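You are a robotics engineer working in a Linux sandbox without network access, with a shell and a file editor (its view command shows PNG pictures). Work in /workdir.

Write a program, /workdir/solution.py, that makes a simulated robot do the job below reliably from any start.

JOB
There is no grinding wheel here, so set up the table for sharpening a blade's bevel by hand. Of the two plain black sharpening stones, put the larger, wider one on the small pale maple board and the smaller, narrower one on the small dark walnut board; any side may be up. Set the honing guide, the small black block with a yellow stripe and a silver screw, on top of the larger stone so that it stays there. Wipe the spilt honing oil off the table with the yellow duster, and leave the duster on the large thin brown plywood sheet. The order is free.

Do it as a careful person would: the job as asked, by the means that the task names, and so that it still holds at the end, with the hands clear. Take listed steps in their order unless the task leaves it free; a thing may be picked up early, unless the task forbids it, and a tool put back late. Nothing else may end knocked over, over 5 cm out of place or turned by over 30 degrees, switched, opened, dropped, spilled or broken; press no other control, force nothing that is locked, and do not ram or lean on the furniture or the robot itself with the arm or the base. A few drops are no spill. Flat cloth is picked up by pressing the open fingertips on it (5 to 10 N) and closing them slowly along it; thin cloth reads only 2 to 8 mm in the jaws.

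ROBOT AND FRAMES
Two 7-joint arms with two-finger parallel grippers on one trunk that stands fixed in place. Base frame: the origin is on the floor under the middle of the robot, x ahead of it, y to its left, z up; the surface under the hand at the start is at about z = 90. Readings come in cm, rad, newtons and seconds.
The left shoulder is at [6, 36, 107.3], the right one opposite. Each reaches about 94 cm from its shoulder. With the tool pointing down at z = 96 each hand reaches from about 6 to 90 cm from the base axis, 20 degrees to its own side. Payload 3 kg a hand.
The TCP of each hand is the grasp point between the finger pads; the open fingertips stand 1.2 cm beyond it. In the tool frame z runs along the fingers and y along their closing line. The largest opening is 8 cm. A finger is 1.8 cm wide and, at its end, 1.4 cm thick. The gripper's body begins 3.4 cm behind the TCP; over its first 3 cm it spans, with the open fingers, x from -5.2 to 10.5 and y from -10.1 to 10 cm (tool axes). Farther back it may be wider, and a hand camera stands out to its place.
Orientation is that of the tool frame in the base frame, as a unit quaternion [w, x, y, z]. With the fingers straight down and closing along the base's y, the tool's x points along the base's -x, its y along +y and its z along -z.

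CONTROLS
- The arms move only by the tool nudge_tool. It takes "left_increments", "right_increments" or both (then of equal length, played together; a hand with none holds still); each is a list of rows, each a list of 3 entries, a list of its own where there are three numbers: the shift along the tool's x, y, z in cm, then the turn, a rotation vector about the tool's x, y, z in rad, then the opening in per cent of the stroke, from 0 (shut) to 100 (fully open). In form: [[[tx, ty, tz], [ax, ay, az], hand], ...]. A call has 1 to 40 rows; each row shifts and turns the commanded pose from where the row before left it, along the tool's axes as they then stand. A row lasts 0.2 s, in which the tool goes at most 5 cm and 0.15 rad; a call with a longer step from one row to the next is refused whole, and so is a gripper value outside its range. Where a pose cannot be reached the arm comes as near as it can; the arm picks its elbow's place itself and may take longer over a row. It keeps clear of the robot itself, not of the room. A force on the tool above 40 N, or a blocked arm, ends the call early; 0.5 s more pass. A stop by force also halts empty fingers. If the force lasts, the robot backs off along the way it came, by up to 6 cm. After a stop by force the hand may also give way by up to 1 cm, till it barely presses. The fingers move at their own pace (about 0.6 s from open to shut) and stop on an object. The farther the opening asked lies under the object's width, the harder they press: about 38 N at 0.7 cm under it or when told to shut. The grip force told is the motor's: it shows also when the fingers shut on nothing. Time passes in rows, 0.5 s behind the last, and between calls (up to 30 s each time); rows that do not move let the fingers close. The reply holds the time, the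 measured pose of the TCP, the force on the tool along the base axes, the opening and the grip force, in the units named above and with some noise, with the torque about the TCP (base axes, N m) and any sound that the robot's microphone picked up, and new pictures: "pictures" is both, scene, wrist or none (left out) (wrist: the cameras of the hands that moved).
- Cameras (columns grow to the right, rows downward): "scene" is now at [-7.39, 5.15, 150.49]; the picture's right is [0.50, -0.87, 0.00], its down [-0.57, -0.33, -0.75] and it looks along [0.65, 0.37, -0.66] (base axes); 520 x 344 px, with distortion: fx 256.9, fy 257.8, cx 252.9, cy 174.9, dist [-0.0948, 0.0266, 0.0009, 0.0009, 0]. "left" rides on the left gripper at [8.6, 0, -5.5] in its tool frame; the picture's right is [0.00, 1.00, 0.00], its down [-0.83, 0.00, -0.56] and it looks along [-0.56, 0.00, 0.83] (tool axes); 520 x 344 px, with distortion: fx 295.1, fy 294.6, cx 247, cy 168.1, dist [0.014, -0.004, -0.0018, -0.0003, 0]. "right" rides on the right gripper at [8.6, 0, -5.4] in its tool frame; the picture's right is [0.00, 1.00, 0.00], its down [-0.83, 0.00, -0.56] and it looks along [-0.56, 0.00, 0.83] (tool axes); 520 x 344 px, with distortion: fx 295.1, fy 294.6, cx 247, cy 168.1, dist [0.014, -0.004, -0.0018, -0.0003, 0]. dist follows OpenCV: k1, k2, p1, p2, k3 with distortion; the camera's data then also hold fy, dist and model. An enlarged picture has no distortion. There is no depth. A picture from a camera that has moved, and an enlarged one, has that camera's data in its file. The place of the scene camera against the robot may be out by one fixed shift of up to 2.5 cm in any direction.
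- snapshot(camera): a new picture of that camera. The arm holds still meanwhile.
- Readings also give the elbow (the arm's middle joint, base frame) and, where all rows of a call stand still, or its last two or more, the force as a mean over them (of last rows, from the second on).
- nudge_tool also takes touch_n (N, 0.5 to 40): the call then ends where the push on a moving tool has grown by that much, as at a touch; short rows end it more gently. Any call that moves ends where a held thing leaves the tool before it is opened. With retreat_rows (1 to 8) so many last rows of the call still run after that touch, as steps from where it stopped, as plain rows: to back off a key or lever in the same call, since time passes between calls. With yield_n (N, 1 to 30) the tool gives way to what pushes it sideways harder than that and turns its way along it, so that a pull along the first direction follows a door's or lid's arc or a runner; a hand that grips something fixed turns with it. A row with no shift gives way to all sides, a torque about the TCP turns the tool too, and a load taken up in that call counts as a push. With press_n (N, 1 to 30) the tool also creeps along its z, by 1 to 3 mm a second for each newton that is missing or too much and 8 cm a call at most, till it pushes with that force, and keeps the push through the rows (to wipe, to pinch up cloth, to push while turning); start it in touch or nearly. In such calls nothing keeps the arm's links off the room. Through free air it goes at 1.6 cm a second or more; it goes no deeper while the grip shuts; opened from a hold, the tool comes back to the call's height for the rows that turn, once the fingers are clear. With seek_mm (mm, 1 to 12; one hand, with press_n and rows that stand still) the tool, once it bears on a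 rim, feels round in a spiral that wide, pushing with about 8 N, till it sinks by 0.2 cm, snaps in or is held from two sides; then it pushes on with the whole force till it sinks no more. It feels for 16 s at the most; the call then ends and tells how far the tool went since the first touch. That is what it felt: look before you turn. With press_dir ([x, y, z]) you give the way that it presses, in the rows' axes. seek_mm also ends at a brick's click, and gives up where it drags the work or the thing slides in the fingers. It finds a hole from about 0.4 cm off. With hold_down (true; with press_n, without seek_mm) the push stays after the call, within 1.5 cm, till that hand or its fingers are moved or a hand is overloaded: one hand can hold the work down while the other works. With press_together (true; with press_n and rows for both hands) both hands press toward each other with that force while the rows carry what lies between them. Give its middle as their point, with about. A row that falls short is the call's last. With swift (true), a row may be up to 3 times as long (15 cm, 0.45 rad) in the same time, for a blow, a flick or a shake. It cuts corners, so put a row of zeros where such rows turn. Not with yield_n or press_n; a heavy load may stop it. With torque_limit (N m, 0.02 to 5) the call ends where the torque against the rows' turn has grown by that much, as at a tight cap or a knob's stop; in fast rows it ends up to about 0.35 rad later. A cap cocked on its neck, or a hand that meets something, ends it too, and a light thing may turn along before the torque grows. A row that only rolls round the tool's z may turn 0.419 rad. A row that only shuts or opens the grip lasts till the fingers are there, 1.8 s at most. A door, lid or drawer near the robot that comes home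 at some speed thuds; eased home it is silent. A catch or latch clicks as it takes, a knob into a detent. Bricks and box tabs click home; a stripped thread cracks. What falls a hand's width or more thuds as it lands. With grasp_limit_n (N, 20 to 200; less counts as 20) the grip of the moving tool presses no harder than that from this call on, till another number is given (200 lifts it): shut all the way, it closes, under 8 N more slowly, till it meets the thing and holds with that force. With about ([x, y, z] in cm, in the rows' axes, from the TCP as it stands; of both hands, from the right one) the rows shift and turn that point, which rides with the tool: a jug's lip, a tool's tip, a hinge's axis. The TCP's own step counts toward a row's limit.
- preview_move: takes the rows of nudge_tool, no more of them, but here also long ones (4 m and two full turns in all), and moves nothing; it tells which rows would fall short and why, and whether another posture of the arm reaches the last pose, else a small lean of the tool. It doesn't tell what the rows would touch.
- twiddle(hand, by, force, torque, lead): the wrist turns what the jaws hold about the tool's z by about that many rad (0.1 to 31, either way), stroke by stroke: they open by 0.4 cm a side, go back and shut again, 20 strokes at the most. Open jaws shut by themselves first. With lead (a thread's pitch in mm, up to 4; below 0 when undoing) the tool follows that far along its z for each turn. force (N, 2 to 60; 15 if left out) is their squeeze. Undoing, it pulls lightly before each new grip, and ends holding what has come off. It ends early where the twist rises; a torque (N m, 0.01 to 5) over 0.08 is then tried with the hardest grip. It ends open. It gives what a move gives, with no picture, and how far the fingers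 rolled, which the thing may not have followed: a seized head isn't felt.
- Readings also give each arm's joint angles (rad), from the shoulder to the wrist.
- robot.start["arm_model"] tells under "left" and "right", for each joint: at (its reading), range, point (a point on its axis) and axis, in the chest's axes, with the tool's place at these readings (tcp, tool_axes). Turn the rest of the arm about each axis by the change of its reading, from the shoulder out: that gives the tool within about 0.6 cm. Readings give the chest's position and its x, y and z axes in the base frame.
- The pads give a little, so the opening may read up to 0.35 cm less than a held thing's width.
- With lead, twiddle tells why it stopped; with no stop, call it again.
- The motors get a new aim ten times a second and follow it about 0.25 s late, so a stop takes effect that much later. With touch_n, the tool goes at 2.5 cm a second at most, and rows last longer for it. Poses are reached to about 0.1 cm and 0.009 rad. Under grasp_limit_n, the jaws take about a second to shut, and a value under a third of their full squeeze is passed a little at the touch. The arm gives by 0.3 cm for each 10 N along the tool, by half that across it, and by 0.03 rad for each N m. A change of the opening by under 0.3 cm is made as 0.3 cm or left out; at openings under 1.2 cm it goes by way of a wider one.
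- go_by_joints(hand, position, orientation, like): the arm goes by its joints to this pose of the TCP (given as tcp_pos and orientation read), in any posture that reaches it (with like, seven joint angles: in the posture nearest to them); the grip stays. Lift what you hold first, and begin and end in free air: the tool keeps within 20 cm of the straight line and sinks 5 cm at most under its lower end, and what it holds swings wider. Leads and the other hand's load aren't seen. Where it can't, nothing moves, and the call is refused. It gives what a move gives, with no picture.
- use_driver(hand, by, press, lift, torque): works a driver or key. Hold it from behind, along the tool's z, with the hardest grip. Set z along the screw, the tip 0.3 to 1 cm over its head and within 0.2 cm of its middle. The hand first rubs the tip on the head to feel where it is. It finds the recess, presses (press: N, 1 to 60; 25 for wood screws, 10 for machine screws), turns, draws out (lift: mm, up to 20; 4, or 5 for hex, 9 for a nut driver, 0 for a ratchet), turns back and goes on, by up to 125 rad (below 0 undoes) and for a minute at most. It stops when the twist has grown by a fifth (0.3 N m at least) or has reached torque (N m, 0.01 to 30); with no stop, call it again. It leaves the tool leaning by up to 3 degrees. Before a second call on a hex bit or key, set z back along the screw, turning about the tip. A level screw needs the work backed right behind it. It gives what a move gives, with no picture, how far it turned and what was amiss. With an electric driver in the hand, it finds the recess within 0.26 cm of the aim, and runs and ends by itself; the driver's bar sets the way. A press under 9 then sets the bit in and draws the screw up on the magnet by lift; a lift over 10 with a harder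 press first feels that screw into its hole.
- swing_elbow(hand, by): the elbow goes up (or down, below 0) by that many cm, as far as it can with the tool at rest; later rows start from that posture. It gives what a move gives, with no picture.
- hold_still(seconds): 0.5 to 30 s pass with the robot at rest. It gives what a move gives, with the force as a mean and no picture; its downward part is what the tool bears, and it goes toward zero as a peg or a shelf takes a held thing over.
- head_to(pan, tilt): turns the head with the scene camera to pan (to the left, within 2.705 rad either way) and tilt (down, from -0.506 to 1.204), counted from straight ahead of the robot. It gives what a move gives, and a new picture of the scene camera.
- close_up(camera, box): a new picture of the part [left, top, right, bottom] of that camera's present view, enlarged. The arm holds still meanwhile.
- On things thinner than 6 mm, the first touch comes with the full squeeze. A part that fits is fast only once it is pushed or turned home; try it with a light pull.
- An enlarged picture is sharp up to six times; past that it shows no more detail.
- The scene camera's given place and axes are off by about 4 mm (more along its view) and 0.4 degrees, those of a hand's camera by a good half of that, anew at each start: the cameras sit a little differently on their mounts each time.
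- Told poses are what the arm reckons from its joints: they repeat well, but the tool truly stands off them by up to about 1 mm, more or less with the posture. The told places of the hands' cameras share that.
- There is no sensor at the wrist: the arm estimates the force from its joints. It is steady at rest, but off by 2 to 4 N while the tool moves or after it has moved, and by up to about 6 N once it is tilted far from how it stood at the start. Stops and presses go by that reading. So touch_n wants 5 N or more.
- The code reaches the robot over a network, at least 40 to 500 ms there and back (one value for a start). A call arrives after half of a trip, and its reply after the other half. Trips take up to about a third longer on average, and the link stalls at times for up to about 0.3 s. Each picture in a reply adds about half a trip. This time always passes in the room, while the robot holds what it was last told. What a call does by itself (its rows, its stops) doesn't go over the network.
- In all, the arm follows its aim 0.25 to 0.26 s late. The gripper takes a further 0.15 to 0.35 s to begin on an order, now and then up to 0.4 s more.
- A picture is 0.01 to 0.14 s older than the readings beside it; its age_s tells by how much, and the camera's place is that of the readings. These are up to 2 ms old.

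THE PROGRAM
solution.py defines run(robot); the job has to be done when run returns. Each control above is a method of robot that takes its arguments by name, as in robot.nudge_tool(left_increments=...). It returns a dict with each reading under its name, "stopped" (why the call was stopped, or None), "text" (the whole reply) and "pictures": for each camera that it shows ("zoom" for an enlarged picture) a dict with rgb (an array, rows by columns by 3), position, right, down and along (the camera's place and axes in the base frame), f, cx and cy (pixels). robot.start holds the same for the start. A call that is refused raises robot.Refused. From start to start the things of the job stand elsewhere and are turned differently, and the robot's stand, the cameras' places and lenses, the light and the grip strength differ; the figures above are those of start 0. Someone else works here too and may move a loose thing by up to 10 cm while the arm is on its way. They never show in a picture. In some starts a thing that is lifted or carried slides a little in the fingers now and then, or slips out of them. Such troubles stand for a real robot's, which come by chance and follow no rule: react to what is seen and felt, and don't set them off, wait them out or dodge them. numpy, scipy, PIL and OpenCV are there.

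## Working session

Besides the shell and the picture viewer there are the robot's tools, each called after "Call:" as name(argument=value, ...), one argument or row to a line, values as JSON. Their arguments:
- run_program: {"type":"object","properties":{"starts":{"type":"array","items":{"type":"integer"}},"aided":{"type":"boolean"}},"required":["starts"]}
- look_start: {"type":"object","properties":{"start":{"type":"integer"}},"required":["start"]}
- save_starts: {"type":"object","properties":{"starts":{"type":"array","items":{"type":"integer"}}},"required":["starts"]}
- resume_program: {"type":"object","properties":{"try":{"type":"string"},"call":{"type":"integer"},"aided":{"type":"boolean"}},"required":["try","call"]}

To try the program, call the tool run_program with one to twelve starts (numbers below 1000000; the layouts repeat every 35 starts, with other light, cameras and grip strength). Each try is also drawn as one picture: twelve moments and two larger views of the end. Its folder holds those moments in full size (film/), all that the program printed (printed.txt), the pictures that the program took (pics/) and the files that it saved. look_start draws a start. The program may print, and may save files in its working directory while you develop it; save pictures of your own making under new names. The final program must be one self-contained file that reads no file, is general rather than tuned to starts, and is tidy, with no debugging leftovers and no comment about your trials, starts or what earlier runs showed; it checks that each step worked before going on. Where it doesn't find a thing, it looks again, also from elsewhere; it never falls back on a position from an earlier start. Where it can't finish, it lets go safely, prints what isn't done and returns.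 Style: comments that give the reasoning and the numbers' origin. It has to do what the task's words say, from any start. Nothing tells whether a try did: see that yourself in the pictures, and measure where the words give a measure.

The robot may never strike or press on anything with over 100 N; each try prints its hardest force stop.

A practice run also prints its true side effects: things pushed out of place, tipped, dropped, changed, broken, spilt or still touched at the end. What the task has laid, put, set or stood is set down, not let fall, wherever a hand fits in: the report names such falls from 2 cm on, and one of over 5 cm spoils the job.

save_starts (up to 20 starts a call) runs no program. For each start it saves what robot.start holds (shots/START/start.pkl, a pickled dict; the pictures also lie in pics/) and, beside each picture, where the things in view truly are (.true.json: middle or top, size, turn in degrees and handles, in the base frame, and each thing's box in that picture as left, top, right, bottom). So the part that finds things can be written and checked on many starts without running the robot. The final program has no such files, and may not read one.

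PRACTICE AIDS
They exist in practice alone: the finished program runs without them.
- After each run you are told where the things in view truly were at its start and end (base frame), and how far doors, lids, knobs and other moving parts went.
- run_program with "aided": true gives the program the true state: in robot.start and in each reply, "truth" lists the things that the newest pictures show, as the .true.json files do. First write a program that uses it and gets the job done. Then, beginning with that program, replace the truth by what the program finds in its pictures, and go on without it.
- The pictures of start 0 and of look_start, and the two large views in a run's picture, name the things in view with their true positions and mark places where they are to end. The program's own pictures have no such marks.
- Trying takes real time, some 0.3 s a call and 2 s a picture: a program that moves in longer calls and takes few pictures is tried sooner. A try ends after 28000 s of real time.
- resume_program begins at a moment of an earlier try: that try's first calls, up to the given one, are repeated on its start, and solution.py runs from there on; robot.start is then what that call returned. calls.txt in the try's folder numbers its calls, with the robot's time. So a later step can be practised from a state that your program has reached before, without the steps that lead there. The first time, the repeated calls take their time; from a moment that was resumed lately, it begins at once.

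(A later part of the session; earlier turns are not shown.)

```bash
cd /workdir && cat dev/p4_plan.py dev/p5_motion.py
```

```text
# ------------------------------------------------------------------ planning

# Plans are compared by a cost that only ranks them: about 1 for each of a hand tilted by 30 degrees,
# a gap 1 cm narrower than is comfortable, or a block set 2 cm off the middle of its board.

FINGER_ROOM = 2.6     # the jaws open by this much more than a block is wide
APPROACH = 8.0        # straight run along the fingers into and out of a grip
HOVER = 2.5           # a carried block passes this far over what is under it, should it slide a little
TRAVEL = 119.0        # free travel: a stone with the guide on it ends at 107, and the tool may sag by 5
TILTS = np.radians([0, -12, 12, -22, 22, -31, 31, -39, 39])


@dataclass(frozen=True, eq=False)
class Grip:
    """A block in the fingers: its centre and axes in the tool frame."""
    block: Box
    width: float
    centre: np.ndarray
    axes: np.ndarray

    @classmethod
    def at(cls, pose, block, width):
        axes = tool_axes(pose)
        return cls(block, width, (block.centre - pose[:3]) @ axes, axes.T @ block.axes)

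    @property
    def opening(self):
        """For the guide there is room for its screw too, should that stand out sideways."""
        return min(8.0, self.width + FINGER_ROOM + (1.6 if self.block.name == GUIDE else 0.0))

    def level(self):
        """The tilt at which the block is level, and then its yaw less the tool's."""
        up = self.axes[:, 2]
        tilt = np.arctan2(-up[0], -up[2])
        along = tool_axes([0, 0, 0, 0, tilt]) @ self.axes[:, 0]
        return tilt, np.arctan2(along[1], along[0])

    def poses(self, centres, yaws):
        """Tool poses, at those yaws, that hold the block level with its centre at those places."""
        poses = np.column_stack([centres, yaws, np.full(len(yaws), self.level()[0])])
        return shifted(poses, -tool_axes(poses) @ self.centre)

    def seen_at(self, pose):
        """The block as it would stand if let go at that pose."""
        centre = pose[:3] + tool_axes(pose) @ self.centre
        return replace(self.block, xy=centre[:2], yaw=pose[3] + self.level()[1],
                       foot=centre[2] - self.block.size[2] / 2)


@dataclass(frozen=True, eq=False)
class Spot:
    """Where a block may be set down; with a yaw, only lengthwise along that."""
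    xy: np.ndarray
    height: float
    cost: float = 0.0
    yaw: float = None


@dataclass(frozen=True, eq=False)
class Move:
    """A plan for taking a block up and setting it down elsewhere."""
    cost: float
    arm: Arm
    grasp: np.ndarray
    grip: Grip
    placing: np.ndarray

    @property
    def result(self):
        return self.grip.seen_at(self.placing)


@dataclass(frozen=True, eq=False)
class Push:
    """A plan for shoving a low block along, with the shut fingers, to where it can be gripped."""
    cost: float
    arm: Arm
    start: np.ndarray
    end: np.ndarray
    block: Box
    result: Box


@dataclass(frozen=True, eq=False)
class Dusting:
    """A plan for pinching the duster up, wiping if need be, and laying it down."""
    cost: float
    arm: Arm
    pinch: np.ndarray
    wipe: np.ndarray
    lay: np.ndarray


def gap_cost(gap):
    """Under 0.5 cm is within what the cameras can be wrong by; from 2 cm on all is well."""
    return np.where(gap < 0.5, np.inf, 1.2 * np.maximum(0, 2.0 - gap))


def way_cost(arm, way, obstacles, opening):
    """The worst strain along the poses plus the charge for the narrowest gap."""
    strain = arm.solve(way)[1].max()
    return float(strain + gap_cost(obstacles.clearance(arm, way, opening).min())) if np.isfinite(strain) else np.inf


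def way_out(arm, pose):
    """Poses from a grip back along the fingers and up to the travelling height."""
    return np.vstack([pose, between([pose, *arm.rising(backed_off(pose, APPROACH), TRAVEL)], 3.0, 1)])


def moved_along(pose, old, new):
    """The pose that is to the new box what it was to the old; None if that is no small change."""
    if not moved_little(old, new, 2.0, 0.35):
        return None
    turn = wrap(new.yaw - old.yaw, np.pi)
    return np.array([*(new.centre + turned(turn) @ (pose[:3] - old.centre)), pose[3] + turn, pose[4]])


def cheapest(arm, poses, cost, obstacles, opening, surcharge):
    """(cost, pose) of the best of many poses, or None. They are tried from the cheapest on, and
    the slow `surcharge` is only worked out for those at which the hand itself has room."""
    cost = cost + arm.solve(poses)[1]
    order = np.argsort(cost)[:np.isfinite(cost).sum()]
    best, budget = (np.inf, None), 80
    for batch in np.array_split(order, len(order) // 40 + 1):
        if not len(batch) or cost[batch[0]] >= best[0]:
            break
        bound = cost[batch] + gap_cost(obstacles.clearance(arm, poses[batch], opening))
        for i, least in zip(batch, bound):
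            if least < best[0] and budget:
                budget -= 1
                best = min(best, (cost[i] + surcharge(poses[i]), poses[i]), key=lambda pair: pair[0])
    return best if best[1] is not None else None


def tilt_cost(tilt):
    """Upright grips are the deepest; with the camera on the lower side it also sees less."""
    return np.abs(tilt) * np.where(tilt > 0, 2.8, 1.6)


def grip_heights(block, run, aside, tilt):
    """Heights for the TCP, the deepest first, since a deep grip outlasts a little sliding."""
    # 0.8 cm stay between the block and the gripper's body (3.4 behind the TCP), and 0.4 cm under the gripper.
    edges = [(run / 2, block.top), (run / 2 - 0.7, block.bulk.top)]
    least = max(z - (2.6 - (out - aside) * abs(np.sin(tilt))) / np.cos(tilt) for out, z in edges)
    deepest = max(least, block.top - 2.4, block.foot + lowest_point(tilt) + 0.4)
    if deepest > block.top - 0.3:
        return []
    # Close beside a board, the fingertips can stay above that if they still get 0.8 cm of the block.
    over = (TABLE + BOARD_SIZE[name][2] + 0.55 + lowest_point(tilt) for name in (PLYWOOD, WALNUT, MAPLE))
    return [deepest] + [height for height in over if deepest < height < block.top + 0.4]


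def grasps(arm, block, obstacles):
    """All (cost, pose, grip) with which this arm can take the block from above."""
    options = []
    for quarter, tilt in product(range(4), TILTS):
        yaw, run, width = block.yaw + quarter * np.pi / 2, block.size[quarter % 2], block.size[1 - quarter % 2]
        if width > 5.0:
            continue
        # A tilted hand gains depth by gripping a little to its own side of the middle.
        # A lying stone may also be taken nearer to an end, for room or for reach.
        toward = -1 if tilt > 0 else 1
        for aside in [min(0.8, 0.5 * run * abs(np.sin(tilt)))] + [2.7, -2.7] * (run > 9):
            for height in grip_heights(block, run, aside, tilt):
                pose = arm.wound(shifted([*block.xy, height, yaw, tilt], toward * aside * heading(yaw)))
                grip, way = Grip.at(pose, block, width), np.vstack([way_out(arm, pose), shifted(pose, (HOVER + 1) * UP)])
                cost = (way_cost(arm, way, obstacles, grip.opening) + tilt_cost(tilt)
                        + 2 * max(0.0, 1 - block.top + height) + 2.5 * (abs(aside) > 1))
                if np.isfinite(cost):
                    options.append((float(cost), pose, grip))
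                    break
    return sorted(options, key=lambda option: option[0])


def placing_cost(arm, grip, pose, obstacles):
    """What it takes to hold the block over that place and to leave it there."""
    over = shifted(pose, HOVER * UP)
    return (way_cost(arm, np.vstack([way_out(arm, pose), shifted(over, UP)]), obstacles, grip.opening)
            + float(gap_cost(obstacles.clearance(arm, over, grip.width, grip)[0] + 0.3)))


def best_placing(arm, grip, spots, obstacles, from_yaw):
    """(cost, tool pose) for setting the gripped block down on one of the spots, or None."""
    twist = grip.level()[1]
    rows = [(*spot.xy, spot.height + grip.block.size[2] / 2, yaw, spot.cost) for spot in spots
            for yaw in (from_yaw + np.arange(12) * np.pi / 6 if spot.yaw is None
                        else spot.yaw - twist + np.arange(2) * np.pi)]
    if not rows:
        return None
    rows = np.array(rows)
    poses = arm.wound(grip.poses(rows[:, :3], rows[:, 3]))
    return cheapest(arm, poses, rows[:, 4] + 0.25 * np.abs(poses[:, 3] - from_yaw), obstacles, grip.opening,
                    lambda pose: placing_cost(arm, grip, pose, obstacles))


def carrying_way(arm, grip, start, end, boxes, on_bench):
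    """Poses from start to end that keep the block as low as it can pass, so that a slip is a
    short fall: straight or round a corner if there is room, else over the top of everything.
    Where the ends differ in height, the change is made at the corner, best near the higher end."""
    obstacles = Obstacles(boxes)
    hang = start[2] - grip.seen_at(start).foot
    boards = max(box.top for box in boxes if box.name in BOARD_SIZE)
    tallest = max(box.bulk.top for box in boxes)
    run = end - start
    aside = np.cross(UP, run[:3]) / max(np.linalg.norm(run[:2]), 1e-6)
    shares = (0.5,) if abs(run[2]) < 4 else (0.75, 0.5, 0.25, 0.0) if run[2] > 0 else (0.25, 0.5, 0.75, 1.0)
    corners = [(0, share) for share in shares] + list(product((5, -5, 10, -10), (0.5, 0.25, 0.75)))

    def lifted(pose, level):
        plumb = shifted(pose, max(0.0, level - pose[2]) * UP)
        return plumb if np.isfinite(arm.solve(plumb)[1][0]) else arm.raised(pose, level)

    for height in sorted({boards, TABLE + 4.5, (TABLE + tallest) / 2, tallest, tallest + 3}):
        first, last = (lifted(pose, height + HOVER + hang) for pose in (start, end))
        for detour, share in corners:
            corner = shifted(first + share * (last - first), detour * aside)
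            if detour and not on_bench(corner[:2]):
                continue
            way = [start, first, *(shifted(corner, (pose[2] - corner[2]) * UP) for pose in (first, last)), last, end]
            steps = np.vstack([start, between(way, 1.5, 0.15)])
            if np.isinf(arm.solve(steps)[1]).any():
                continue
            gaps = obstacles.clearance(arm, steps, grip.width, grip)
            # Near either end a neighbour may stand closer than would do on the way.
            need = np.minimum(1.7, np.minimum(*(gaps[k] - 0.15 + 0.25 * np.linalg.norm(
                steps[:, :2] - steps[k, :2], axis=1) for k in (0, -1))))
            if (gaps >= need).all():
                return way[1:]
    return None


def best_move(arms, block, spots, others, on_bench, failed):
    """The Move that brings the block to one of the spots, or None. Grasps like those that have
    failed are charged more."""
    def failures(pose):
        return sum(np.all(np.abs(pose - other) < (2, 2, 2, 0.3, 0.3)) for other in failed)

    obstacles = Obstacles(others)
    options = [(cost + 2.5 * failures(pose), pose, grip, arm)
               for arm in arms if spots for cost, pose, grip in grasps(arm, block, obstacles)]
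    best = None
    for cost, pose, grip, arm in sorted(options, key=lambda option: option[0]):
        if best and cost >= best.cost:
            break
        placing = best_placing(arm, grip, spots, obstacles, pose[3])
        if placing and (not best or cost + placing[0] < best.cost) \
                and carrying_way(arm, grip, *shifted([pose, placing[1]], HOVER * UP), others, on_bench):
            best = Move(cost + placing[0], arm, pose, grip, placing[1])
    return best


def best_push(arms, block, result, others):
    """The Push that brings the block to that place, square to one of its sides, or None."""
    run = np.append(result.xy - block.xy, 0)
    ahead = run / np.linalg.norm(run)
    back = np.abs(ahead @ block.axes) @ block.bulk.size / 2
    # Low down the block slides best. Over a board the fingertips can only take its upper edge.
    poses = np.array([(*block.xy, max(block.foot + 0.6, block.top - depth - 1.8 * abs(np.sin(tilt))) + lowest_point(tilt),
                       block.yaw + turn, tilt)
                      for depth in (1.8, 0.65) for tilt in TILTS[TILTS < 0.25] for turn in np.arange(16) * np.pi / 8])
    # The fingers start with their foremost point 1 cm behind the block.
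    marks = np.vstack([(low + high) / 2 + CORNERS * (high - low) for low, high in gripper_parts(0.0)[2:]])
    marks = marks @ tool_axes(poses).transpose(0, 2, 1)
    lead = np.where(poses[:, None, 2] + marks[..., 2] < block.top + 0.3, marks @ ahead, 0).max(1)
    poses = shifted(poses, -(back + lead + 1.0)[:, None] * ahead)
    # A flat side of the fingers keeps the block straight.
    cost = tilt_cost(poses[:, 4]) + np.abs(np.sin(2 * (poses[:, 3] - block.yaw))) + 0.1 * np.linalg.norm(run)
    before, meanwhile, pushes = Obstacles([block, *others]), Obstacles(others), []
    for arm in arms:
        def surcharge(pose):
            end = shifted(pose, run + ahead)
            way = np.vstack([between([pose, end], 1.5, 1), way_out(arm, shifted(end, -ahead))])
            return max(way_cost(arm, way_out(arm, pose), before, 0.0), way_cost(arm, way, meanwhile, 0.0))

        if choice := cheapest(arm, arm.wound(poses), cost, before, 0.0, surcharge):
            pushes.append(Push(choice[0], arm, choice[1], shifted(choice[1], run + ahead), block, result))
    return min(pushes, key=lambda push: push.cost, default=None)


def best_cloth_pose(arm, places, obstacles, opening, from_yaw=None, strokes=(), charge=None):
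    """(cost, pose) for working with the fingertips down on one of the places, or None.

    Each place is (x, y, height of the surface, cost). The pose has to do for all the strokes
    (offsets from it) as well; `charge` may add to the cost of each pose.
    """
    rows = np.array([(x, y, z + lowest_point(tilt), yaw, tilt, cost + 1.5 * tilt_cost(tilt))
                     for tilt in TILTS[TILTS < 0.25] for yaw in np.arange(18) * np.pi / 9
                     for x, y, z, cost in places])
    poses, cost = arm.wound(rows[:, :5]), rows[:, 5]
    if from_yaw is not None:
        cost = cost + 0.25 * np.abs(poses[:, 3] - from_yaw)
    if charge is not None:
        cost = cost + charge(poses)

    def surcharge(pose):
        way = np.vstack([pose, between(arm.rising(pose, TRAVEL + 6), 3, 1), *(shifted(pose, by) for by in strokes)])
        # Where the hand cannot stay plumb over the place, the hanging cloth trails off it.
        drift = np.linalg.norm(arm.raised(pose, pose[2] + CLOTH_RADIUS)[:2] - pose[:2])
        return way_cost(arm, way, obstacles, opening) + 0.6 * drift

    return cheapest(arm, poses, cost, obstacles, opening, surcharge)


def sightings(arms, xy):
    """(arm, poses) for up to two near pictures of a place, from different sides."""
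    camera, ray = np.array([8.6, 0.0, -5.5]), np.array([-0.4, 0.0, 0.92])      # the ray passes over the fingers
    poses = np.array([(*xy, TRAVEL + 3, yaw, tilt) for yaw in np.arange(12) * np.pi / 6 for tilt in (0, -0.2, 0.2)])
    eyes, rays = tool_axes(poses) @ camera, tool_axes(poses) @ ray
    poses[:, :2] -= (eyes + rays * ((TABLE + 4 - poses[:, 2] - eyes[:, 2]) / rays[:, 2])[:, None])[:, :2]
    best = (np.inf, None, [])
    for arm in arms:
        wound = arm.wound(poses)
        cost = arm.solve(wound)[1] + np.abs(wound[:, 4]) + 0.3 * np.abs(wound[:, 3] - arm.bearing(wound))
        first = cost.argmin()
        other = np.where(np.abs(wrap(wound[:, 3] - wound[first, 3])) > 1.0, cost, np.inf)
        if cost[first] < best[0]:
            best = (cost[first], arm, [wound[first]] + [wound[other.argmin()]] * int(np.isfinite(other.min())))
    return best[1:]

# ------------------------------------------------------------------ moving

TOUCH = 6             # a push that counts as a touch; the force reading alone wanders by 2 to 4 N
BUMP = 12             # the push that ends a move through what should be free air


class Hand:
    """One hand of the robot: its moves, its jaws, its camera and its last readings."""

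    def __init__(self, robot, name):
        self.robot, self.name, self.arm = robot, name, Arm(robot.start, name)
        self.reading = robot.start
        self.opening = 8.0            # what the jaws were last told
        self.load = None              # a Grip, DUSTER or None
        self.yaw = 0.0
        self.start_bearing = self.arm.bearing(self.pose)
        self.first_view = View(robot.start["pictures"][name], self)
        self.tint = bench_tint([self.first_view])

    def call(self, control, **arguments):
        reply = getattr(self.robot, control)(**arguments)
        if self.name + "_tcp_pos" in reply:
            self.reading = reply
            self.yaw = self.pose[3]
        return reply

    @property
    def axes(self):
        w, x, y, z = self.reading[self.name + "_orientation"]
        return Rotation.from_quat([x, y, z, w]).as_matrix()

    @property
    def pose(self):
        axes = self.axes
        yaw = self.yaw + wrap(np.arctan2(-axes[0, 1], axes[1, 1]) - self.yaw)
        tilt = np.arctan2(axes[:, 2] @ heading(yaw), -axes[2, 2])
        return np.array([*self.reading[self.name + "_tcp_pos"], yaw, tilt])

    @property
    def width(self):
        return self.reading[self.name + "_gripper_width"]

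    @property
    def held(self):
        return self.load.seen_at(self.pose) if isinstance(self.load, Grip) else None

    def nudge(self, rows, **options):
        """Plays rows of (shift, turn, opening in cm); tells whether they ended at a touch."""
        rows = [[np.round(shift, 4).tolist(), np.round(turn, 5).tolist(), float(np.clip(cm * 12.5, 0, 100))]
                for shift, turn, cm in rows]
        why = self.call("nudge_tool", **{self.name + "_increments": rows}, **options)["stopped"]
        touched = bool(why) and "touch_n" in options and "as was asked" in why
        if why and not touched:
            raise Trouble(f"the {self.name} hand {why}")
        return touched

    def move(self, *poses, step=4.0, turn=0.14, **options):
        """Goes straight from pose to pose; tells whether it ended early at a touch."""
        start = self.pose
        way = between([start, *map(np.asarray, poses)], step, turn)
        for part in np.array_split(way, int(np.ceil(len(way) / 36))):
            if self.play(part, **options):
                return True
            if "press_n" not in options and np.linalg.norm(self.pose[:3] - part[-1, :3]) > 1.5:
                # The way that it came is known to be free.
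                passed = way[:np.linalg.norm(way[:, :3] - self.pose[:3], axis=1).argmin()]
                self.play([*passed[::-1], start][:25])
                raise Trouble(f"the {self.name} hand fell short of where it was to go")
        return False

    def descend(self, *poses):
        """Goes down through the poses; feeling its way below 108, where it could meet a block."""
        way = between([self.pose, *poses], 3.0, 0.14)
        high = way[:, 2] > 108
        if high.any():
            self.move(*way[high], step=3.1)
        if not high.all() and self.move(*way[~high], step=3.1, touch_n=BUMP):
            raise Trouble(f"the {self.name} hand met something on its way down")

    def play(self, poses, **options):
        place, axes, rows = self.pose[:3], self.axes, []
        for pose, next_axes in zip(poses, tool_axes(poses)):
            rows.append(((pose[:3] - place) @ axes, Rotation.from_matrix(axes.T @ next_axes).as_rotvec(), self.opening))
            place, axes = pose[:3], next_axes
        touched = self.nudge(self.within_limits(rows), **options)
        if not touched:
            self.yaw = poses[-1][3]
        return touched

    @staticmethod
    def within_limits(rows):
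        """Splits any row that is over 5 cm or 0.15 rad, as a first row that also levels may be."""
        out = []
        for shift, turn, opening in rows:
            parts = int(max(np.linalg.norm(shift) / 4.9, np.linalg.norm(turn) / 0.148)) + 1
            out += [(shift / parts, turn / parts, opening)] * parts
        return out

    def pressing(self, force):
        """Options for a call that presses straight down, however the tool leans."""
        return {"press_n": force, "press_dir": (-self.axes[2]).round(4).tolist()}

    def jaws(self, opening, rows=1, **options):
        """Opens or shuts, evenly over so many rows, and waits for the fingers."""
        steps = np.linspace(min(self.opening, 8.0) if self.load is None else self.width, opening, rows + 1)[1:]
        self.opening = opening
        self.nudge([(np.zeros(3), np.zeros(3), cm) for cm in [*steps, opening, opening]], **options)

    def rise(self, among_things=False):
        """Up to the travelling height; from among things first along the fingers, as reach allows."""
        pose = self.pose
        if pose[2] < TRAVEL - 1:
            back = np.clip(TRAVEL - 8 - pose[2], 0, APPROACH) * among_things
            ways = [self.arm.rising(backed_off(pose, share * back), TRAVEL) for share in (1.0, 0.5, 0.0)]
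            self.move(*next((way for way in ways if np.isfinite(self.arm.solve(way)[1]).all()), ways[1]), step=3.0)

    def travel(self, pose):
        """The empty hand goes, high up, to the pose, arriving in the posture that was planned for."""
        self.rise()
        x, y, z, w = Rotation.from_matrix(tool_axes(pose)).as_quat().tolist()
        try:
            reply = self.call("go_by_joints", hand=self.name, position=pose[:3].tolist(), orientation=[w, x, y, z],
                              like=self.arm.solve(pose)[0][0].tolist())
        except self.robot.Refused:
            self.move(pose)
            return
        if reply["stopped"]:
            raise Trouble(f"the {self.name} hand {reply['stopped']}")
        self.yaw = pose[3]

    def look(self):
        return View(self.call("snapshot", camera=self.name)["pictures"][self.name], self).balance(self.tint)

    def perch(self, bearing, distance=50.0, height=131.0, yaw=None, tilt=0.0):
        """A pose high over the bench; 50 cm out, the elbow stands right over the shoulder."""
        xy = (self.arm.shoulder + distance * heading(bearing))[:2]
        return self.arm.wound([*xy, height, bearing if yaw is None else yaw, tilt])

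    def stations(self, sway):
        """Poses from which this hand's camera covers its side of the bench: outward, inward, back
        toward the robot and, if the elbow has room for it, from over the nearest that the edge can be."""
        stations = (52, 0.3, -0.1), (46, -0.7, -0.1), (38, 0.0, -0.35), (27, 0.0, -0.3)
        bearing = self.start_bearing + sway
        *poses, nearest = (self.perch(bearing, distance, 134.0, bearing / 2 + self.arm.side * outward, tilt)
                           for distance, outward, tilt in stations)
        return poses + [nearest] * bool(self.arm.solve(nearest)[1][0] < 0.15)

    def look_around(self, sway):
        """Pictures from the stations, at the first of which the hand has to be."""
        views = [self.look()]
        for pose in self.stations(sway)[1:]:
            self.move(pose)
            views.append(self.look())
        if self.first_view is not None:
            views.append(self.first_view)
            self.first_view, self.tint = None, bench_tint(views)
        return [view.balance(self.tint) for view in views]

    def make_room(self, places):
        """Swings out just far enough for the other arm to work at these places."""
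        side = self.arm.side
        needed = max(side * self.start_bearing, (side * self.arm.bearing(np.array(places))).max() + 0.85)
        if side * self.arm.bearing(self.pose) < needed - 0.05 or self.pose[2] < 128 \
                or self.arm.distance(self.pose) > 55:
            self.travel(self.perch(side * needed))
```

```bash
cd /workdir && cat dev/mcbg.sh dev/mc.py dev/b_final.sh dev/b_dev.sh dev/hook_log.py; ls /tmp/mc_* 2>/dev/null | head -50
```

```text
cd /workdir/dev; export OMP_NUM_THREADS=1 OPENBLAS_NUM_THREADS=1
python3 mc.py "$1" 0 2 > /tmp/$2.a 2>&1 & python3 mc.py "$1" 1 2 > /tmp/$2.b 2>&1; wait; sort -n /tmp/$2.a /tmp/$2.b > /tmp/$2.txt; grep -c ' ok ' /tmp/$2.txt; grep -v ' ok ' /tmp/$2.txt | cut -c1-170
"""Monte Carlo of slip landings and mover events, planning only. usage: mc.py 'range(..)' [v]"""
import sys
ARG=sys.argv[:]; from fake2 import *
def layout(k):
    st=pickle.load(open(f'/workdir/shots/{k}/start.pkl','rb')); B={}
    for t in sum((json.load(open(f'/workdir/shots/{k}/pics/000_{c}.true.json'))['things'] for c in('scene','left','right')),[]):
        name=NM.get(t['name']) or (t['name']=='sharpening stone' and (LARGE if max(t['size'])>10.65 else SMALL))
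        if name: B[name]=Box(name,{**BOARD_SIZE,**BLOCK_SIZE}[name],np.array(t['centre'][:2]),np.radians(t['yaw']+90*(name in BOARD_SIZE)),90.)
        if 'duster' in t['name']: c=np.array(t['centre'][:2])
    if k==24 and SMALL not in B: B[SMALL]=Box(SMALL,BLOCK_SIZE[SMALL],np.array([26.5,51.]),.35,90.)
    if k==25 and GUIDE not in B: B[GUIDE]=Box(GUIDE,BLOCK_SIZE[GUIDE],np.array([22.1,11.6]),1.13,90.)
    assert len(B)==6,(k,list(B))
    a=0 if c[1]>50 else -np.pi/4; R=turned(a)[:2,:2]
    j=Job(types.SimpleNamespace(start=st)); j.things=B; j.cloth=square(c,a+.15); j.oil=j.spill=disc(c+R@(-16.4,-17.5),3.1); j.R0,j.c=R,c
    x,y=np.moveaxis((PLAN-c)@R,2,0); zone=(x>-22.8)&(x<19)&(y>-71)&(y<25)|(B[PLYWOOD].inset(PLAN)>0)
    j.footing=((ndimage.distance_transform_edt(zone)-ndimage.distance_transform_edt(~zone))*CELL).astype(np.float32)
    j.bench=cv2.convexHull(np.array([t.xy for t in(*B.values(),j.cloth,j.oil)],np.float32)); return j
def apply(j,p,r):
    if isinstance(p,Dusting):
        j.cloth=disc(p.lay[:2],7); j.oil=Patch([],.1); return 'du'
    b=p.result; push=not isinstance(p,Move)
    j.things={**j.things,b.name:replace(b,xy=b.xy+r.normal(0,.4 if push else .15,2),yaw=b.yaw+r.normal(0,.15 if push else .03))}
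    if not push: j.retake.discard(b.name)
    return p.arm.hand[0]+':'+b.name[:2]+('-push' if push else '' if j.in_place(b.name) else '-park')
def nominal(k):
    f=f'/tmp/mc_nom{k}.pkl'
    if not os.path.exists(f):
        j=layout(k); out=[]; r=np.random.default_rng(0)
        while p:=j.next_plan():
            if isinstance(p,Move): out.append(({n:(b.size,b.xy,b.yaw,b.foot) for n,b in j.things.items()},j.cloth.points,j.oil.points,p.grip.block.name,p.result.xy,j.goal))
            apply(j,p,r)
        assert not j.to_do(),k; pickle.dump(out,open(f,'wb'))
    return pickle.load(open(f,'rb'))
def case(n):
    k=n%35; r=np.random.default_rng(n); nom=nominal(k); j=layout(k)
    th,cl,oil,name,to,j.goal=nom[r.integers(len(nom))]; j.things={m:Box(m,*x) for m,x in th.items()}; j.cloth=Patch(cl,.4); j.oil=Patch(oil,.4)
    b=j.things[name]; others=j.others(name); x,y,z=BLOCK_SIZE[name]; at=b.xy+r.uniform(.1,1)*(to-b.xy)
    for i in range(900):
        size=[(x,y,z),(z,x,y),(y,z,x)][r.integers(3) if name==GUIDE else 1+r.integers(2)] if name!=GUIDE else [(x,y,z),(z,x,y),(z,x,y)][r.integers(3)]
        yaw=r.uniform(0,6.3); m=replace(b,size=size,xy=at+r.normal(0,1.5+i*.02,2)+(name!=GUIDE)*5*heading(yaw+np.pi/2*(size[1]>size[0]))[:2],yaw=yaw,foot=90.)
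        on=[o for o in others if not apart(m,o,0.05)]
        if on_plan(j.footing,m.xy[None,None])[0,0]>2 and j.cloth.distance(m)>0 and (not on or len(on)==1 and on[0].name in BOARD_SIZE and on[0].inset(m.xy)>1): break
    j.things[name]=replace(m,foot=on[0].top if on else 90.); j.retake.add(name); return j,name,r
def solve(j,r):
    steps=[]
    while len(steps)<16 and (p:=j.next_plan()): steps.append(apply(j,p,r))
    return steps
if __name__=='__main__':
    for n in list(eval(ARG[1]))[int(ARG[-2])::int(ARG[-1])]:
        j,name,r=case(n); b=j.things[name]; t=time.time(); steps=solve(j,r)
        print(n,'FAIL' if j.to_do() else 'ok',name[:2],b.size,b.xy.round().astype(int),'z%.1f'%b.foot,'%.0fs'%(time.time()-t),*steps,flush=True)
cd /workdir; cat dev/p1_geom.py dev/p2_arm.py dev/p3_vision.py dev/p4_plan.py dev/p5_motion.py dev/p6_job.py > solution.py
cd /workdir; cat dev/p1_geom.py dev/p2_arm.py dev/p3_vision.py dev/p4_plan.py dev/p5_motion.py dev/p6_job.py dev/hook_log.py > solution.py

# ---------------- development only
import pickle, time, inspect
_T0=time.time(); _LOG=[]; _TR=[]
def _pr(*a): _TR.append(" ".join(map(str,a)))
class _Spy:
    def __init__(s,robot): s._r=robot; s.start=robot.start; s.Refused=robot.Refused; s.truth=robot.start.get('truth'); s.last=dict(robot.start); s.n=0; s.keep('start',robot.start)
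    def keep(s,tag,r,extra=None):
        for cam,p in (r.get('pictures') or {}).items():
            q=dict(p); q['rgb']=cv2.imencode('.png',p['rgb'][...,::-1])[1]
            _LOG.append(dict(tag=tag,n=s.n,cam=cam,pic=q,truth=r.get('truth'),reading={k:v for k,v in s.last.items() if k not in('pictures','truth','text')},extra=extra))
    def __getattr__(s,name):
        f=getattr(s._r,name)
        def g(**k):
            st=[fr.function for fr in inspect.stack()[1:9] if fr.function not in('call','nudge','move','g','run','work','next_step','_run','<module>','w','look','<listcomp>')]
            tag='<'.join(st[:3]); s.n+=1
            try: r=f(**k)
            except s.Refused as e: _pr(s.n,name,tag,'REFUSED',e); raise
            s.last.update(r)
            if r.get('pictures'):
                s.truth=r.get('truth'); h=_JOB.hands.get(k.get('camera'))
                ld=h.load if h else None
                s.keep(tag,r,dict(load=(ld.block.name,ld.block.size,ld.width,ld.centre,ld.axes) if isinstance(ld,Grip) else ld,things={n:(b.size,b.xy,b.yaw,b.foot) for n,b in _JOB.things.items()}))
            h='left' if 'left_increments' in k or k.get('hand')=='left' else 'right'
            if 't' in r and name!='hold_still':
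                o=r[h+'_orientation']
                _pr(f"{s.n} t{r['t']:.0f} w{time.time()-_T0:.0f} {h[0]} {name[:5]} {tag} p{r[h+'_tcp_pos']} F{r[h+'_force']} w{r[h+'_gripper_width']} el{r[h+'_elbow']} q4 {r[h+'_joint angles'][3]}",(r['stopped'] or '')[:150], *[l for l in r['text'].split('\n') if 'sound' in l or 'hear' in l])
            return r
        return g
_NAMES={'honing guide':GUIDE,'figured maple sample':MAPLE,'walnut cover plate':WALNUT,'thin plywood offcut':PLYWOOD}
_TRUE={}
def _true(job):
    for e in _LOG[-12:]:
        for t in e['truth'] or []:
            n=_NAMES.get(t['name'])
            if t['name']=='sharpening stone': n=LARGE if max(t['size'])>10.65 else SMALL
            if n: _TRUE[n]=t
    return _TRUE
def _cmp(job,b):
    t=_true(job).get(b.name); s='%s(%.1f %.1f %.1f y%.0f h%.1f)'%(b.name[:2],*b.xy,b.foot,np.degrees(wrap(b.yaw,np.pi)),b.size[2])
    if t: s+='[e%.1f %.1f z%.1f a%.0f t%d]'%(*(b.xy-t['centre'][:2]),b.foot-t['foot_top_z'][0],np.degrees(wrap(b.yaw-np.radians(t['yaw']),np.pi/2)),t['tilt'])
    return s
def _wrap(name,after):
    f=getattr(Job,name)
    def w(self,*a,**k):
        try: r=f(self,*a,**k)
        except Trouble as e: _pr('!!',name,e); raise
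        after(self,r,*a); return r
    w.__name__=name; setattr(Job,name,w)
_wrap('read',lambda j,r,*a:_pr('## read',len(a[0]),*[_cmp(j,b) for b in j.things.values()],'cloth %.0f'%j.cloth.area,j.cloth.xy,'oil %.1f'%j.oil.area,'unsure',list(r)))
_wrap('look_at',lambda j,r,h,n:_pr('## look',_cmp(j,r),'HELD '+_cmp(j,h.held) if h.held else '','DOUBT %s'%dict(j.missed) if j.doubt else ''))
for _n in('pick_up','set_down','use_duster','move_block'): _wrap(_n,lambda *a:0)
_run=run
_init=Job.__init__
def _i(self,robot):
    global _JOB; _JOB=self; _init(self,robot)
Job.__init__=_i
def run(robot):
    try: _run(_Spy(robot))
    finally: pickle.dump(_LOG,open("log.pkl","wb")); open("trace.txt","w").write("\n".join(_TR))
/tmp/mc_nom0.pkl
/tmp/mc_nom1.pkl
/tmp/mc_nom10.pkl
/tmp/mc_nom11.pkl
/tmp/mc_nom12.pkl
/tmp/mc_nom13.pkl
/tmp/mc_nom14.pkl
/tmp/mc_nom15.pkl
/tmp/mc_nom16.pkl
/tmp/mc_nom17.pkl
/tmp/mc_nom18.pkl
/tmp/mc_nom19.pkl
/tmp/mc_nom2.pkl
/tmp/mc_nom20.pkl
/tmp/mc_nom21.pkl
/tmp/mc_nom22.pkl
/tmp/mc_nom23.pkl
/tmp/mc_nom24.pkl
/tmp/mc_nom25.pkl
/tmp/mc_nom26.pkl
/tmp/mc_nom27.pkl
/tmp/mc_nom28.pkl
/tmp/mc_nom29.pkl
/tmp/mc_nom3.pkl
/tmp/mc_nom30.pkl
/tmp/mc_nom31.pkl
/tmp/mc_nom32.pkl
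/tmp/mc_nom33.pkl
/tmp/mc_nom34.pkl
/tmp/mc_nom4.pkl
/tmp/mc_nom5.pkl
/tmp/mc_nom6.pkl
/tmp/mc_nom7.pkl
/tmp/mc_nom8.pkl
/tmp/mc_nom9.pkl
```

```bash
cd /workdir && cp -r dev dev_bak5 && rm /tmp/mc_nom*.pkl && (nohup sh dev/mcbg.sh "range(70)" mc3 > /tmp/mc3.out 2>&1 &) ; cat dev/p1_geom.py dev/p2_arm.py
```

```text
"""Set the bench up for honing: stones onto their boards, the guide onto the larger
stone, the oil wiped up and the duster left on the plywood.

The program works in a loop: see how things stand, do the next thing that is not yet
done, and look at the result. Whatever slips, falls or is moved by someone else thus
simply becomes the next thing to do. Things are found with the hands' cameras, by their
outlines and colours. Lengths are in cm, angles in rad, forces in N.
"""
from collections import Counter
from contextlib import contextmanager, suppress
from dataclasses import dataclass, replace
from functools import cache
from itertools import combinations, product

import cv2
import numpy as np
from scipy import ndimage
from scipy.spatial import KDTree
from scipy.spatial.transform import Rotation

TABLE = 90.0                      # height of the bench top
UP = np.array([0.0, 0.0, 1.0])
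HANDS = ("left", "right")

# Length, width and height of the things, as measured. The guide's are those of its black body;
# the screw stands out of that.
LARGE, SMALL, GUIDE = "larger stone", "smaller stone", "honing guide"
BLOCK_SIZE = {LARGE: (4.6, 2.6, 10.8), SMALL: (3.4, 2.6, 10.5), GUIDE: (7.0, 2.6, 3.0)}
SCREW = 1.5
MAPLE, WALNUT, PLYWOOD = "maple board", "walnut board", "plywood sheet"
BOARD_SIZE = {MAPLE: (15.0, 10.0, 1.8), WALNUT: (14.0, 9.0, 1.2), PLYWOOD: (28.0, 23.0, 0.6)}
BELONGS_ON = {LARGE: MAPLE, SMALL: WALNUT, GUIDE: LARGE}
DUSTER = "duster"
CLOTH_RADIUS = 15.5               # middle to corner of the 22 cm square duster
CLOTH_IN_JAWS = 0.12              # pinched cloth reads 0.2 cm or more, empty jaws 0


class Trouble(Exception):
    """A step did not go as planned; the scene has to be looked at afresh."""


# ------------------------------------------------------------------ geometry

def wrap(angle, period=2 * np.pi):
    return (angle + period / 2) % period - period / 2


def heading(yaw):
    """Level unit vector(s) at that yaw."""
    return np.stack([np.cos(yaw), np.sin(yaw), np.zeros_like(yaw)], -1)


def turned(angle, axis=UP):
    """Rotation matrices for an angle, or an array of angles, about one axis."""
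    angle = np.asarray(angle, float)[..., None, None]
    cross = np.array([[0, -axis[2], axis[1]], [axis[2], 0, -axis[0]], [-axis[1], axis[0], 0]])
    return np.eye(3) + np.sin(angle) * cross + (1 - np.cos(angle)) * (cross @ cross)


def tool_axes(pose):
    """Axes (as columns) of a tool pose, or of an array of them.

    A pose is [x, y, z, yaw, tilt]. The closing line always stays level. At tilt 0 the
    fingers point down and the camera looks toward `yaw`; a positive tilt swings the
    fingers toward `yaw`, a negative one away, which brings the camera to the upper side.
    """
    pose = np.asarray(pose, float)
    return turned(pose[..., 3]) @ turned(-pose[..., 4], [0, 1, 0]) @ np.diag([-1.0, 1.0, -1.0])


def shifted(pose, by):
    pose = np.array(pose, float)
    pose[..., :3] += by
    return pose


def backed_off(pose, distance):
    """The pose drawn back along the fingers."""
    return shifted(pose, -distance * tool_axes(pose)[..., 2])


def between(poses, step, turn):
    """The way through the poses, less the first, cut into steps of at most these sizes."""
    way = []
    for a, b in zip(poses, poses[1:]):
        parts = max(np.linalg.norm(b[:3] - a[:3]) / step, np.linalg.norm(b[3:] - a[3:]) / turn)
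        way += list(np.linspace(a, b, max(1, int(np.ceil(parts))) + 1)[1:])
    return np.array(way)


CORNERS = np.array(list(product((-0.5, 0.5), repeat=3)))


@dataclass(frozen=True, eq=False)
class Box:
    """A block or board at rest: size is (along yaw, across, up), foot its underside's height."""
    name: str
    size: tuple
    xy: np.ndarray
    yaw: float
    foot: float

    @property
    def top(self):
        return self.foot + self.size[2]

    @property
    def centre(self):
        return np.append(self.xy, self.foot + self.size[2] / 2)

    @property
    def axes(self):
        return turned(self.yaw)

    @property
    def bulk(self):
        """The box with room for the guide's screw, on whichever side that may be."""
        if self.name != GUIDE:
            return self
        size = np.array(self.size)
        axis = self.size.index(BLOCK_SIZE[GUIDE][2])
        size[axis] += SCREW if axis == 2 else 2 * SCREW
        return replace(self, size=tuple(size))

    def grown(self, margin):
        bulk = self.bulk
        return replace(bulk, name="", size=tuple(np.add(bulk.size, 2 * margin)), foot=bulk.foot - margin)

    def banished(self):
        """The box far away from everything, for trying plans without it."""
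        return replace(self, xy=self.xy + 1000)

    def corners(self):
        return self.centre + (CORNERS * self.size) @ self.axes.T

    def inset(self, xy):
        """How far the points lie inside the outline, seen from above (negative: outside)."""
        local = (np.asarray(xy)[..., :2] - self.xy) @ self.axes[:2, :2]
        over = np.abs(local) - np.array(self.size[:2]) / 2
        return -(np.linalg.norm(np.maximum(over, 0), axis=-1) + np.minimum(over.max(-1), 0))

    def surface(self, pitch):
        """Points on the top and the sides."""
        ticks = [np.linspace(-0.5, 0.5, int(np.ceil(s / pitch)) + 1) for s in self.size]
        grid = np.array(list(product(*ticks)))
        shell = grid[(np.abs(grid[:, :2]).max(1) == 0.5) | (grid[:, 2] == 0.5)]
        return self.centre + (shell * self.size) @ self.axes.T


def moved_little(old, new, shift, turn):
    """Is the new box the old one, with the same side up, within that shift and turn?"""
    return (new.size == old.size and np.linalg.norm(new.centre - old.centre) < shift
            and abs(wrap(new.yaw - old.yaw, np.pi)) < turn)


def support_height(xy, boxes):
    """Height of whatever is uppermost at these places."""
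    height = np.full(np.shape(xy)[:-1], TABLE)
    for box in boxes:
        height = np.where(box.inset(xy) > 0, np.maximum(height, box.top), height)
    return height


class Patch:
    """A flat thing of no fixed shape (cloth, oil), as the centres of the cells that it covers."""

    def __init__(self, points, cell):
        self.points, self.cell = np.reshape(points, (-1, 2)), cell
        self.area = len(self.points) * cell ** 2
        self.xy = self.points.mean(0) if self.area else None

    def covers(self, xy):
        return KDTree(self.points).query(np.asarray(xy)[..., :2])[0] < self.cell

    def distance(self, box):
        return float(-box.inset(self.points).max())


# ------------------------------------------------------------------ reach and clearance

class Arm:
    """The kinematics of one arm, for choosing postures before anything moves."""

    # The arm is at full stretch with joint 4 at 0.47; 0.85 leaves 1.3 cm of reach in hand.
    STRAIGHTEST = 0.85
    # Shelving may stand close beside a shoulder, where the hand cameras never look, so an
    # elbow that is drawn back may swing out only about as far as the shoulder's housing.
    ELBOW_OUT = 8.0

    def __init__(self, start, hand):
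        model = start["arm_model"][hand]
        chest, axes = np.array(start["chest position"]), np.array(start["chest axes"])
        self.hand, self.side = hand, 1 if hand == "left" else -1
        self.at, self.limits = np.array(model["at"]), np.array(model["range"])
        self.points = chest + np.array(model["point"]) @ axes
        self.axes = np.array(model["axis"]) @ axes
        self.axes /= np.linalg.norm(self.axes, axis=1, keepdims=True)
        self.tcp = chest + np.array(model["tcp"]) @ axes
        self.tool = (np.array(model["tool_axes"]) @ axes).T
        self.shoulder = self.points[0]

    def bearing(self, place):
        offset = np.asarray(place)[..., :2] - self.shoulder[:2]
        return np.arctan2(offset[..., 1], offset[..., 0])

    def distance(self, place):
        return np.linalg.norm(np.asarray(place)[..., :2] - self.shoulder[:2], axis=-1)

    def wound(self, poses):
        """The poses with the yaw counted the way round that the last joint can turn."""
        poses = np.array(poses, float)
        middle = self.bearing(poses) + self.side * self.limits[6].mean()
        poses[..., 3] = middle + wrap(poses[..., 3] - middle)
        return poses

    def stretch(self, poses):
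        """From shoulder to wrist, which sits 21.2 cm behind the TCP and 8.8 cm to the side."""
        fingers = tool_axes(poses)[..., 2]
        hub = poses[..., :3] - 21.2 * fingers - self.shoulder
        along = (hub * fingers).sum(-1)
        return np.hypot(along, np.sqrt((hub ** 2).sum(-1) - along ** 2) - 8.8)

    def drawn_in(self, pose, allowed):
        """The pose brought inward till the arm is stretched no more than allowed, or than the
        68.5 cm at which the elbow is still comfortably bent."""
        poses = np.array([shifted(pose, -inward * heading(self.bearing(pose))) for inward in range(30)])
        return poses[np.maximum(self.stretch(poses), max(68.5, allowed)).argmin()]

    def raised(self, pose, height):
        """The pose brought up to that height, and inward as far as it must come to stay in reach."""
        return self.drawn_in(shifted(pose, max(0.0, height - pose[2]) * UP), self.stretch(pose))

    def rising(self, pose, height):
        """The way from the pose up to that height, as nearly plumb as the reach allows."""
        levels = np.linspace(pose[2], max(height, pose[2]), int(abs(height - pose[2]) / 6) + 2)
        return [self.raised(pose, level) for level in levels]

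    def leeway(self, poses):
        """How much nearer the hand may come to the other arm. As preview_move tells, the robot keeps
        the gripper's body 19 cm from that shoulder and the wrist 21 cm from the upper arm over it."""
        marks = np.array([(6, 0, -4.5), (0, 7, -4.5), (0, -7, -4.5), (0, 0, -10), (0, 0, -20)])
        apart = poses[:, None, :3] + marks @ tool_axes(poses).transpose(0, 2, 1) - self.shoulder * (1, -1, 1)
        return np.minimum(np.linalg.norm(apart[:, :3], axis=2).min(1) - 19.0,
                          np.linalg.norm(apart[:, 3:, :2], axis=2).min(1) - 21.0)

    def forward(self, joints):
        """TCP, tool axes, and a point and the axis of each joint, for rows of joint angles."""
        turn = np.tile(np.eye(3), (len(joints), 1, 1))
        shift = np.zeros((len(joints), 3))
        points, axes = [], []
        for i, (point, axis) in enumerate(zip(self.points, self.axes)):
            points.append(turn @ point + shift)
            axes.append(turn @ axis)
            turn = turn @ turned(joints[:, i] - self.at[i], axis)
            shift = points[-1] - turn @ point
        return turn @ self.tcp + shift, turn @ self.tool, np.stack(points, 1), np.stack(axes, 1)

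    def solve(self, poses):
        """Elbow-up joint angles for the poses, and how strained each is (inf: out of reach)."""
        poses = np.atleast_2d(poses)
        want, bearing = tool_axes(poses), self.bearing(poses)
        joints = np.tile([0.0, 0.3, 0.0, 1.7, 0.0, 1.2, 0.0], (len(poses), 1))
        joints[:, 0], joints[:, 6] = -self.side * bearing, self.side * (poses[:, 3] - bearing)
        low, high = self.limits[:, 0] + 0.12, self.limits[:, 1] - 0.12
        low[3] = self.STRAIGHTEST
        free, lever = [0, 1, 3, 4, 5, 6], 30.0    # joint 3 stays 0; 30 cm weigh as much as 1 rad
        for _ in range(25):
            tcp, tool, points, axes = self.forward(joints)
            miss = np.hstack([(poses[:, :3] - tcp) / lever,
                              0.5 * np.cross(tool, want, axis=1).sum(2)])
            jacobian = np.concatenate([np.cross(axes, tcp[:, None] - points) / lever, axes], 2)[:, free]
            normal = jacobian @ jacobian.transpose(0, 2, 1) + 2e-3 * np.eye(6)
            step = np.linalg.solve(normal, jacobian @ miss[..., None])[..., 0]
            before = joints.copy()
            joints[:, free] += np.clip(step, -0.5, 0.5)
            joints = np.clip(joints, low, high)
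            if np.abs(joints - before).max() < 2e-4:
                break
        elbow = points[:, 3] - self.shoulder
        out = np.where(elbow[:, 0] < 5, self.side * elbow[:, 1], 0)
        room = np.minimum(joints - self.limits[:, 0], self.limits[:, 1] - joints).min(1)
        leeway = self.leeway(poses)
        strain = (4 * np.maximum(0, 1.2 - joints[:, 3]) + 6 * np.maximum(0, 0.45 - room) + 0.3 * np.abs(joints[:, 4])
                  + 0.2 * np.maximum(0, out - 3) + 0.7 * np.maximum(0, 3 - leeway))
        good = (np.linalg.norm(miss, axis=1) < 0.004) & (out < self.ELBOW_OUT) & (leeway > 0)
        return joints, np.where(good, strain, np.inf)


def gripper_parts(opening):
    """The gripper as boxes in the tool frame (low and high corner), from its data sheet."""
    half = opening / 2
    parts = [((-5.2, -10.1, -14.0), (5.2, 10.1, -3.4)),      # body
             ((0.0, -4.0, -12.0), (11.0, 4.0, -3.4))]        # camera and its bracket
    for side in (-1, 1):
        tip, shank = sorted((side * half, side * (half + 1.5))), sorted((side * half, side * (half + 2.8)))
        parts += [((-0.9, tip[0], -1.0), (0.9, tip[1], 1.2)),
                  ((-1.1, shank[0], -3.4), (1.1, shank[1], -0.8))]
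    return np.array(parts)


def box_gap(points, middle, size):
    """Distance of the points from an axis-parallel box (negative: inside)."""
    over = np.abs(points - middle) - np.asarray(size) / 2
    return np.linalg.norm(np.maximum(over, 0), axis=-1) + np.minimum(over.max(-1), 0)


def rod_gap(points, a, b):
    """Distance of the points from each of the stretches a[i] to b[i]."""
    run, rel = (b - a)[:, None], points[None] - a[:, None]
    share = np.clip((rel * run).sum(-1) / (run * run).sum(-1), 0, 1)
    return np.linalg.norm(rel - share[..., None] * run, axis=-1)


class Obstacles:
    """Things that the arm has to keep clear of, as points on their surfaces. With some slack,
    a plan that was just good enough is not upset by a slightly different measurement."""

    def __init__(self, boxes, slack=0.0):
        self.slack = slack
        self.points = np.vstack([box.bulk.surface(0.9 if box.name in BLOCK_SIZE else 1.8) for box in boxes])

    def clearance(self, arm, poses, opening, load=None):
        """The least gap of fingers, hand, wrist, forearm and a held block, for each pose."""
        poses = np.atleast_2d(poses)
        axes, points = tool_axes(poses), self.points
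        local = (points[None] - poses[:, None, :3]) @ axes
        gaps = [box_gap(local, (low + high) / 2, high - low) for low, high in gripper_parts(opening)]
        if load is not None:
            gaps.append(box_gap((local - load.centre) @ load.axes, 0, load.block.bulk.size))
        _, _, joint, axis = arm.forward(arm.solve(poses)[0])
        wrist, flange = joint[:, 5], poses[:, :3] - 14 * axes[..., 2]
        for a, b, radius in ((joint[:, 3], wrist, 7.0),
                             (wrist - 7 * axis[:, 5], wrist + 7 * axis[:, 5], 6.0),
                             (flange, flange - 10 * axes[..., 2], 5.5)):
            gaps.append(rod_gap(points, a, b) - radius)
        return np.min([gap.min(1) for gap in gaps], axis=0) + self.slack


@cache
def lowest_point(tilt):
    """How far the tilted gripper reaches below the TCP."""
    corners = np.vstack([(low + high) / 2 + CORNERS * (high - low) for low, high in gripper_parts(0.0)])
    return -(corners @ tool_axes([0, 0, 0, 0, tilt]).T)[:, 2].min()
```

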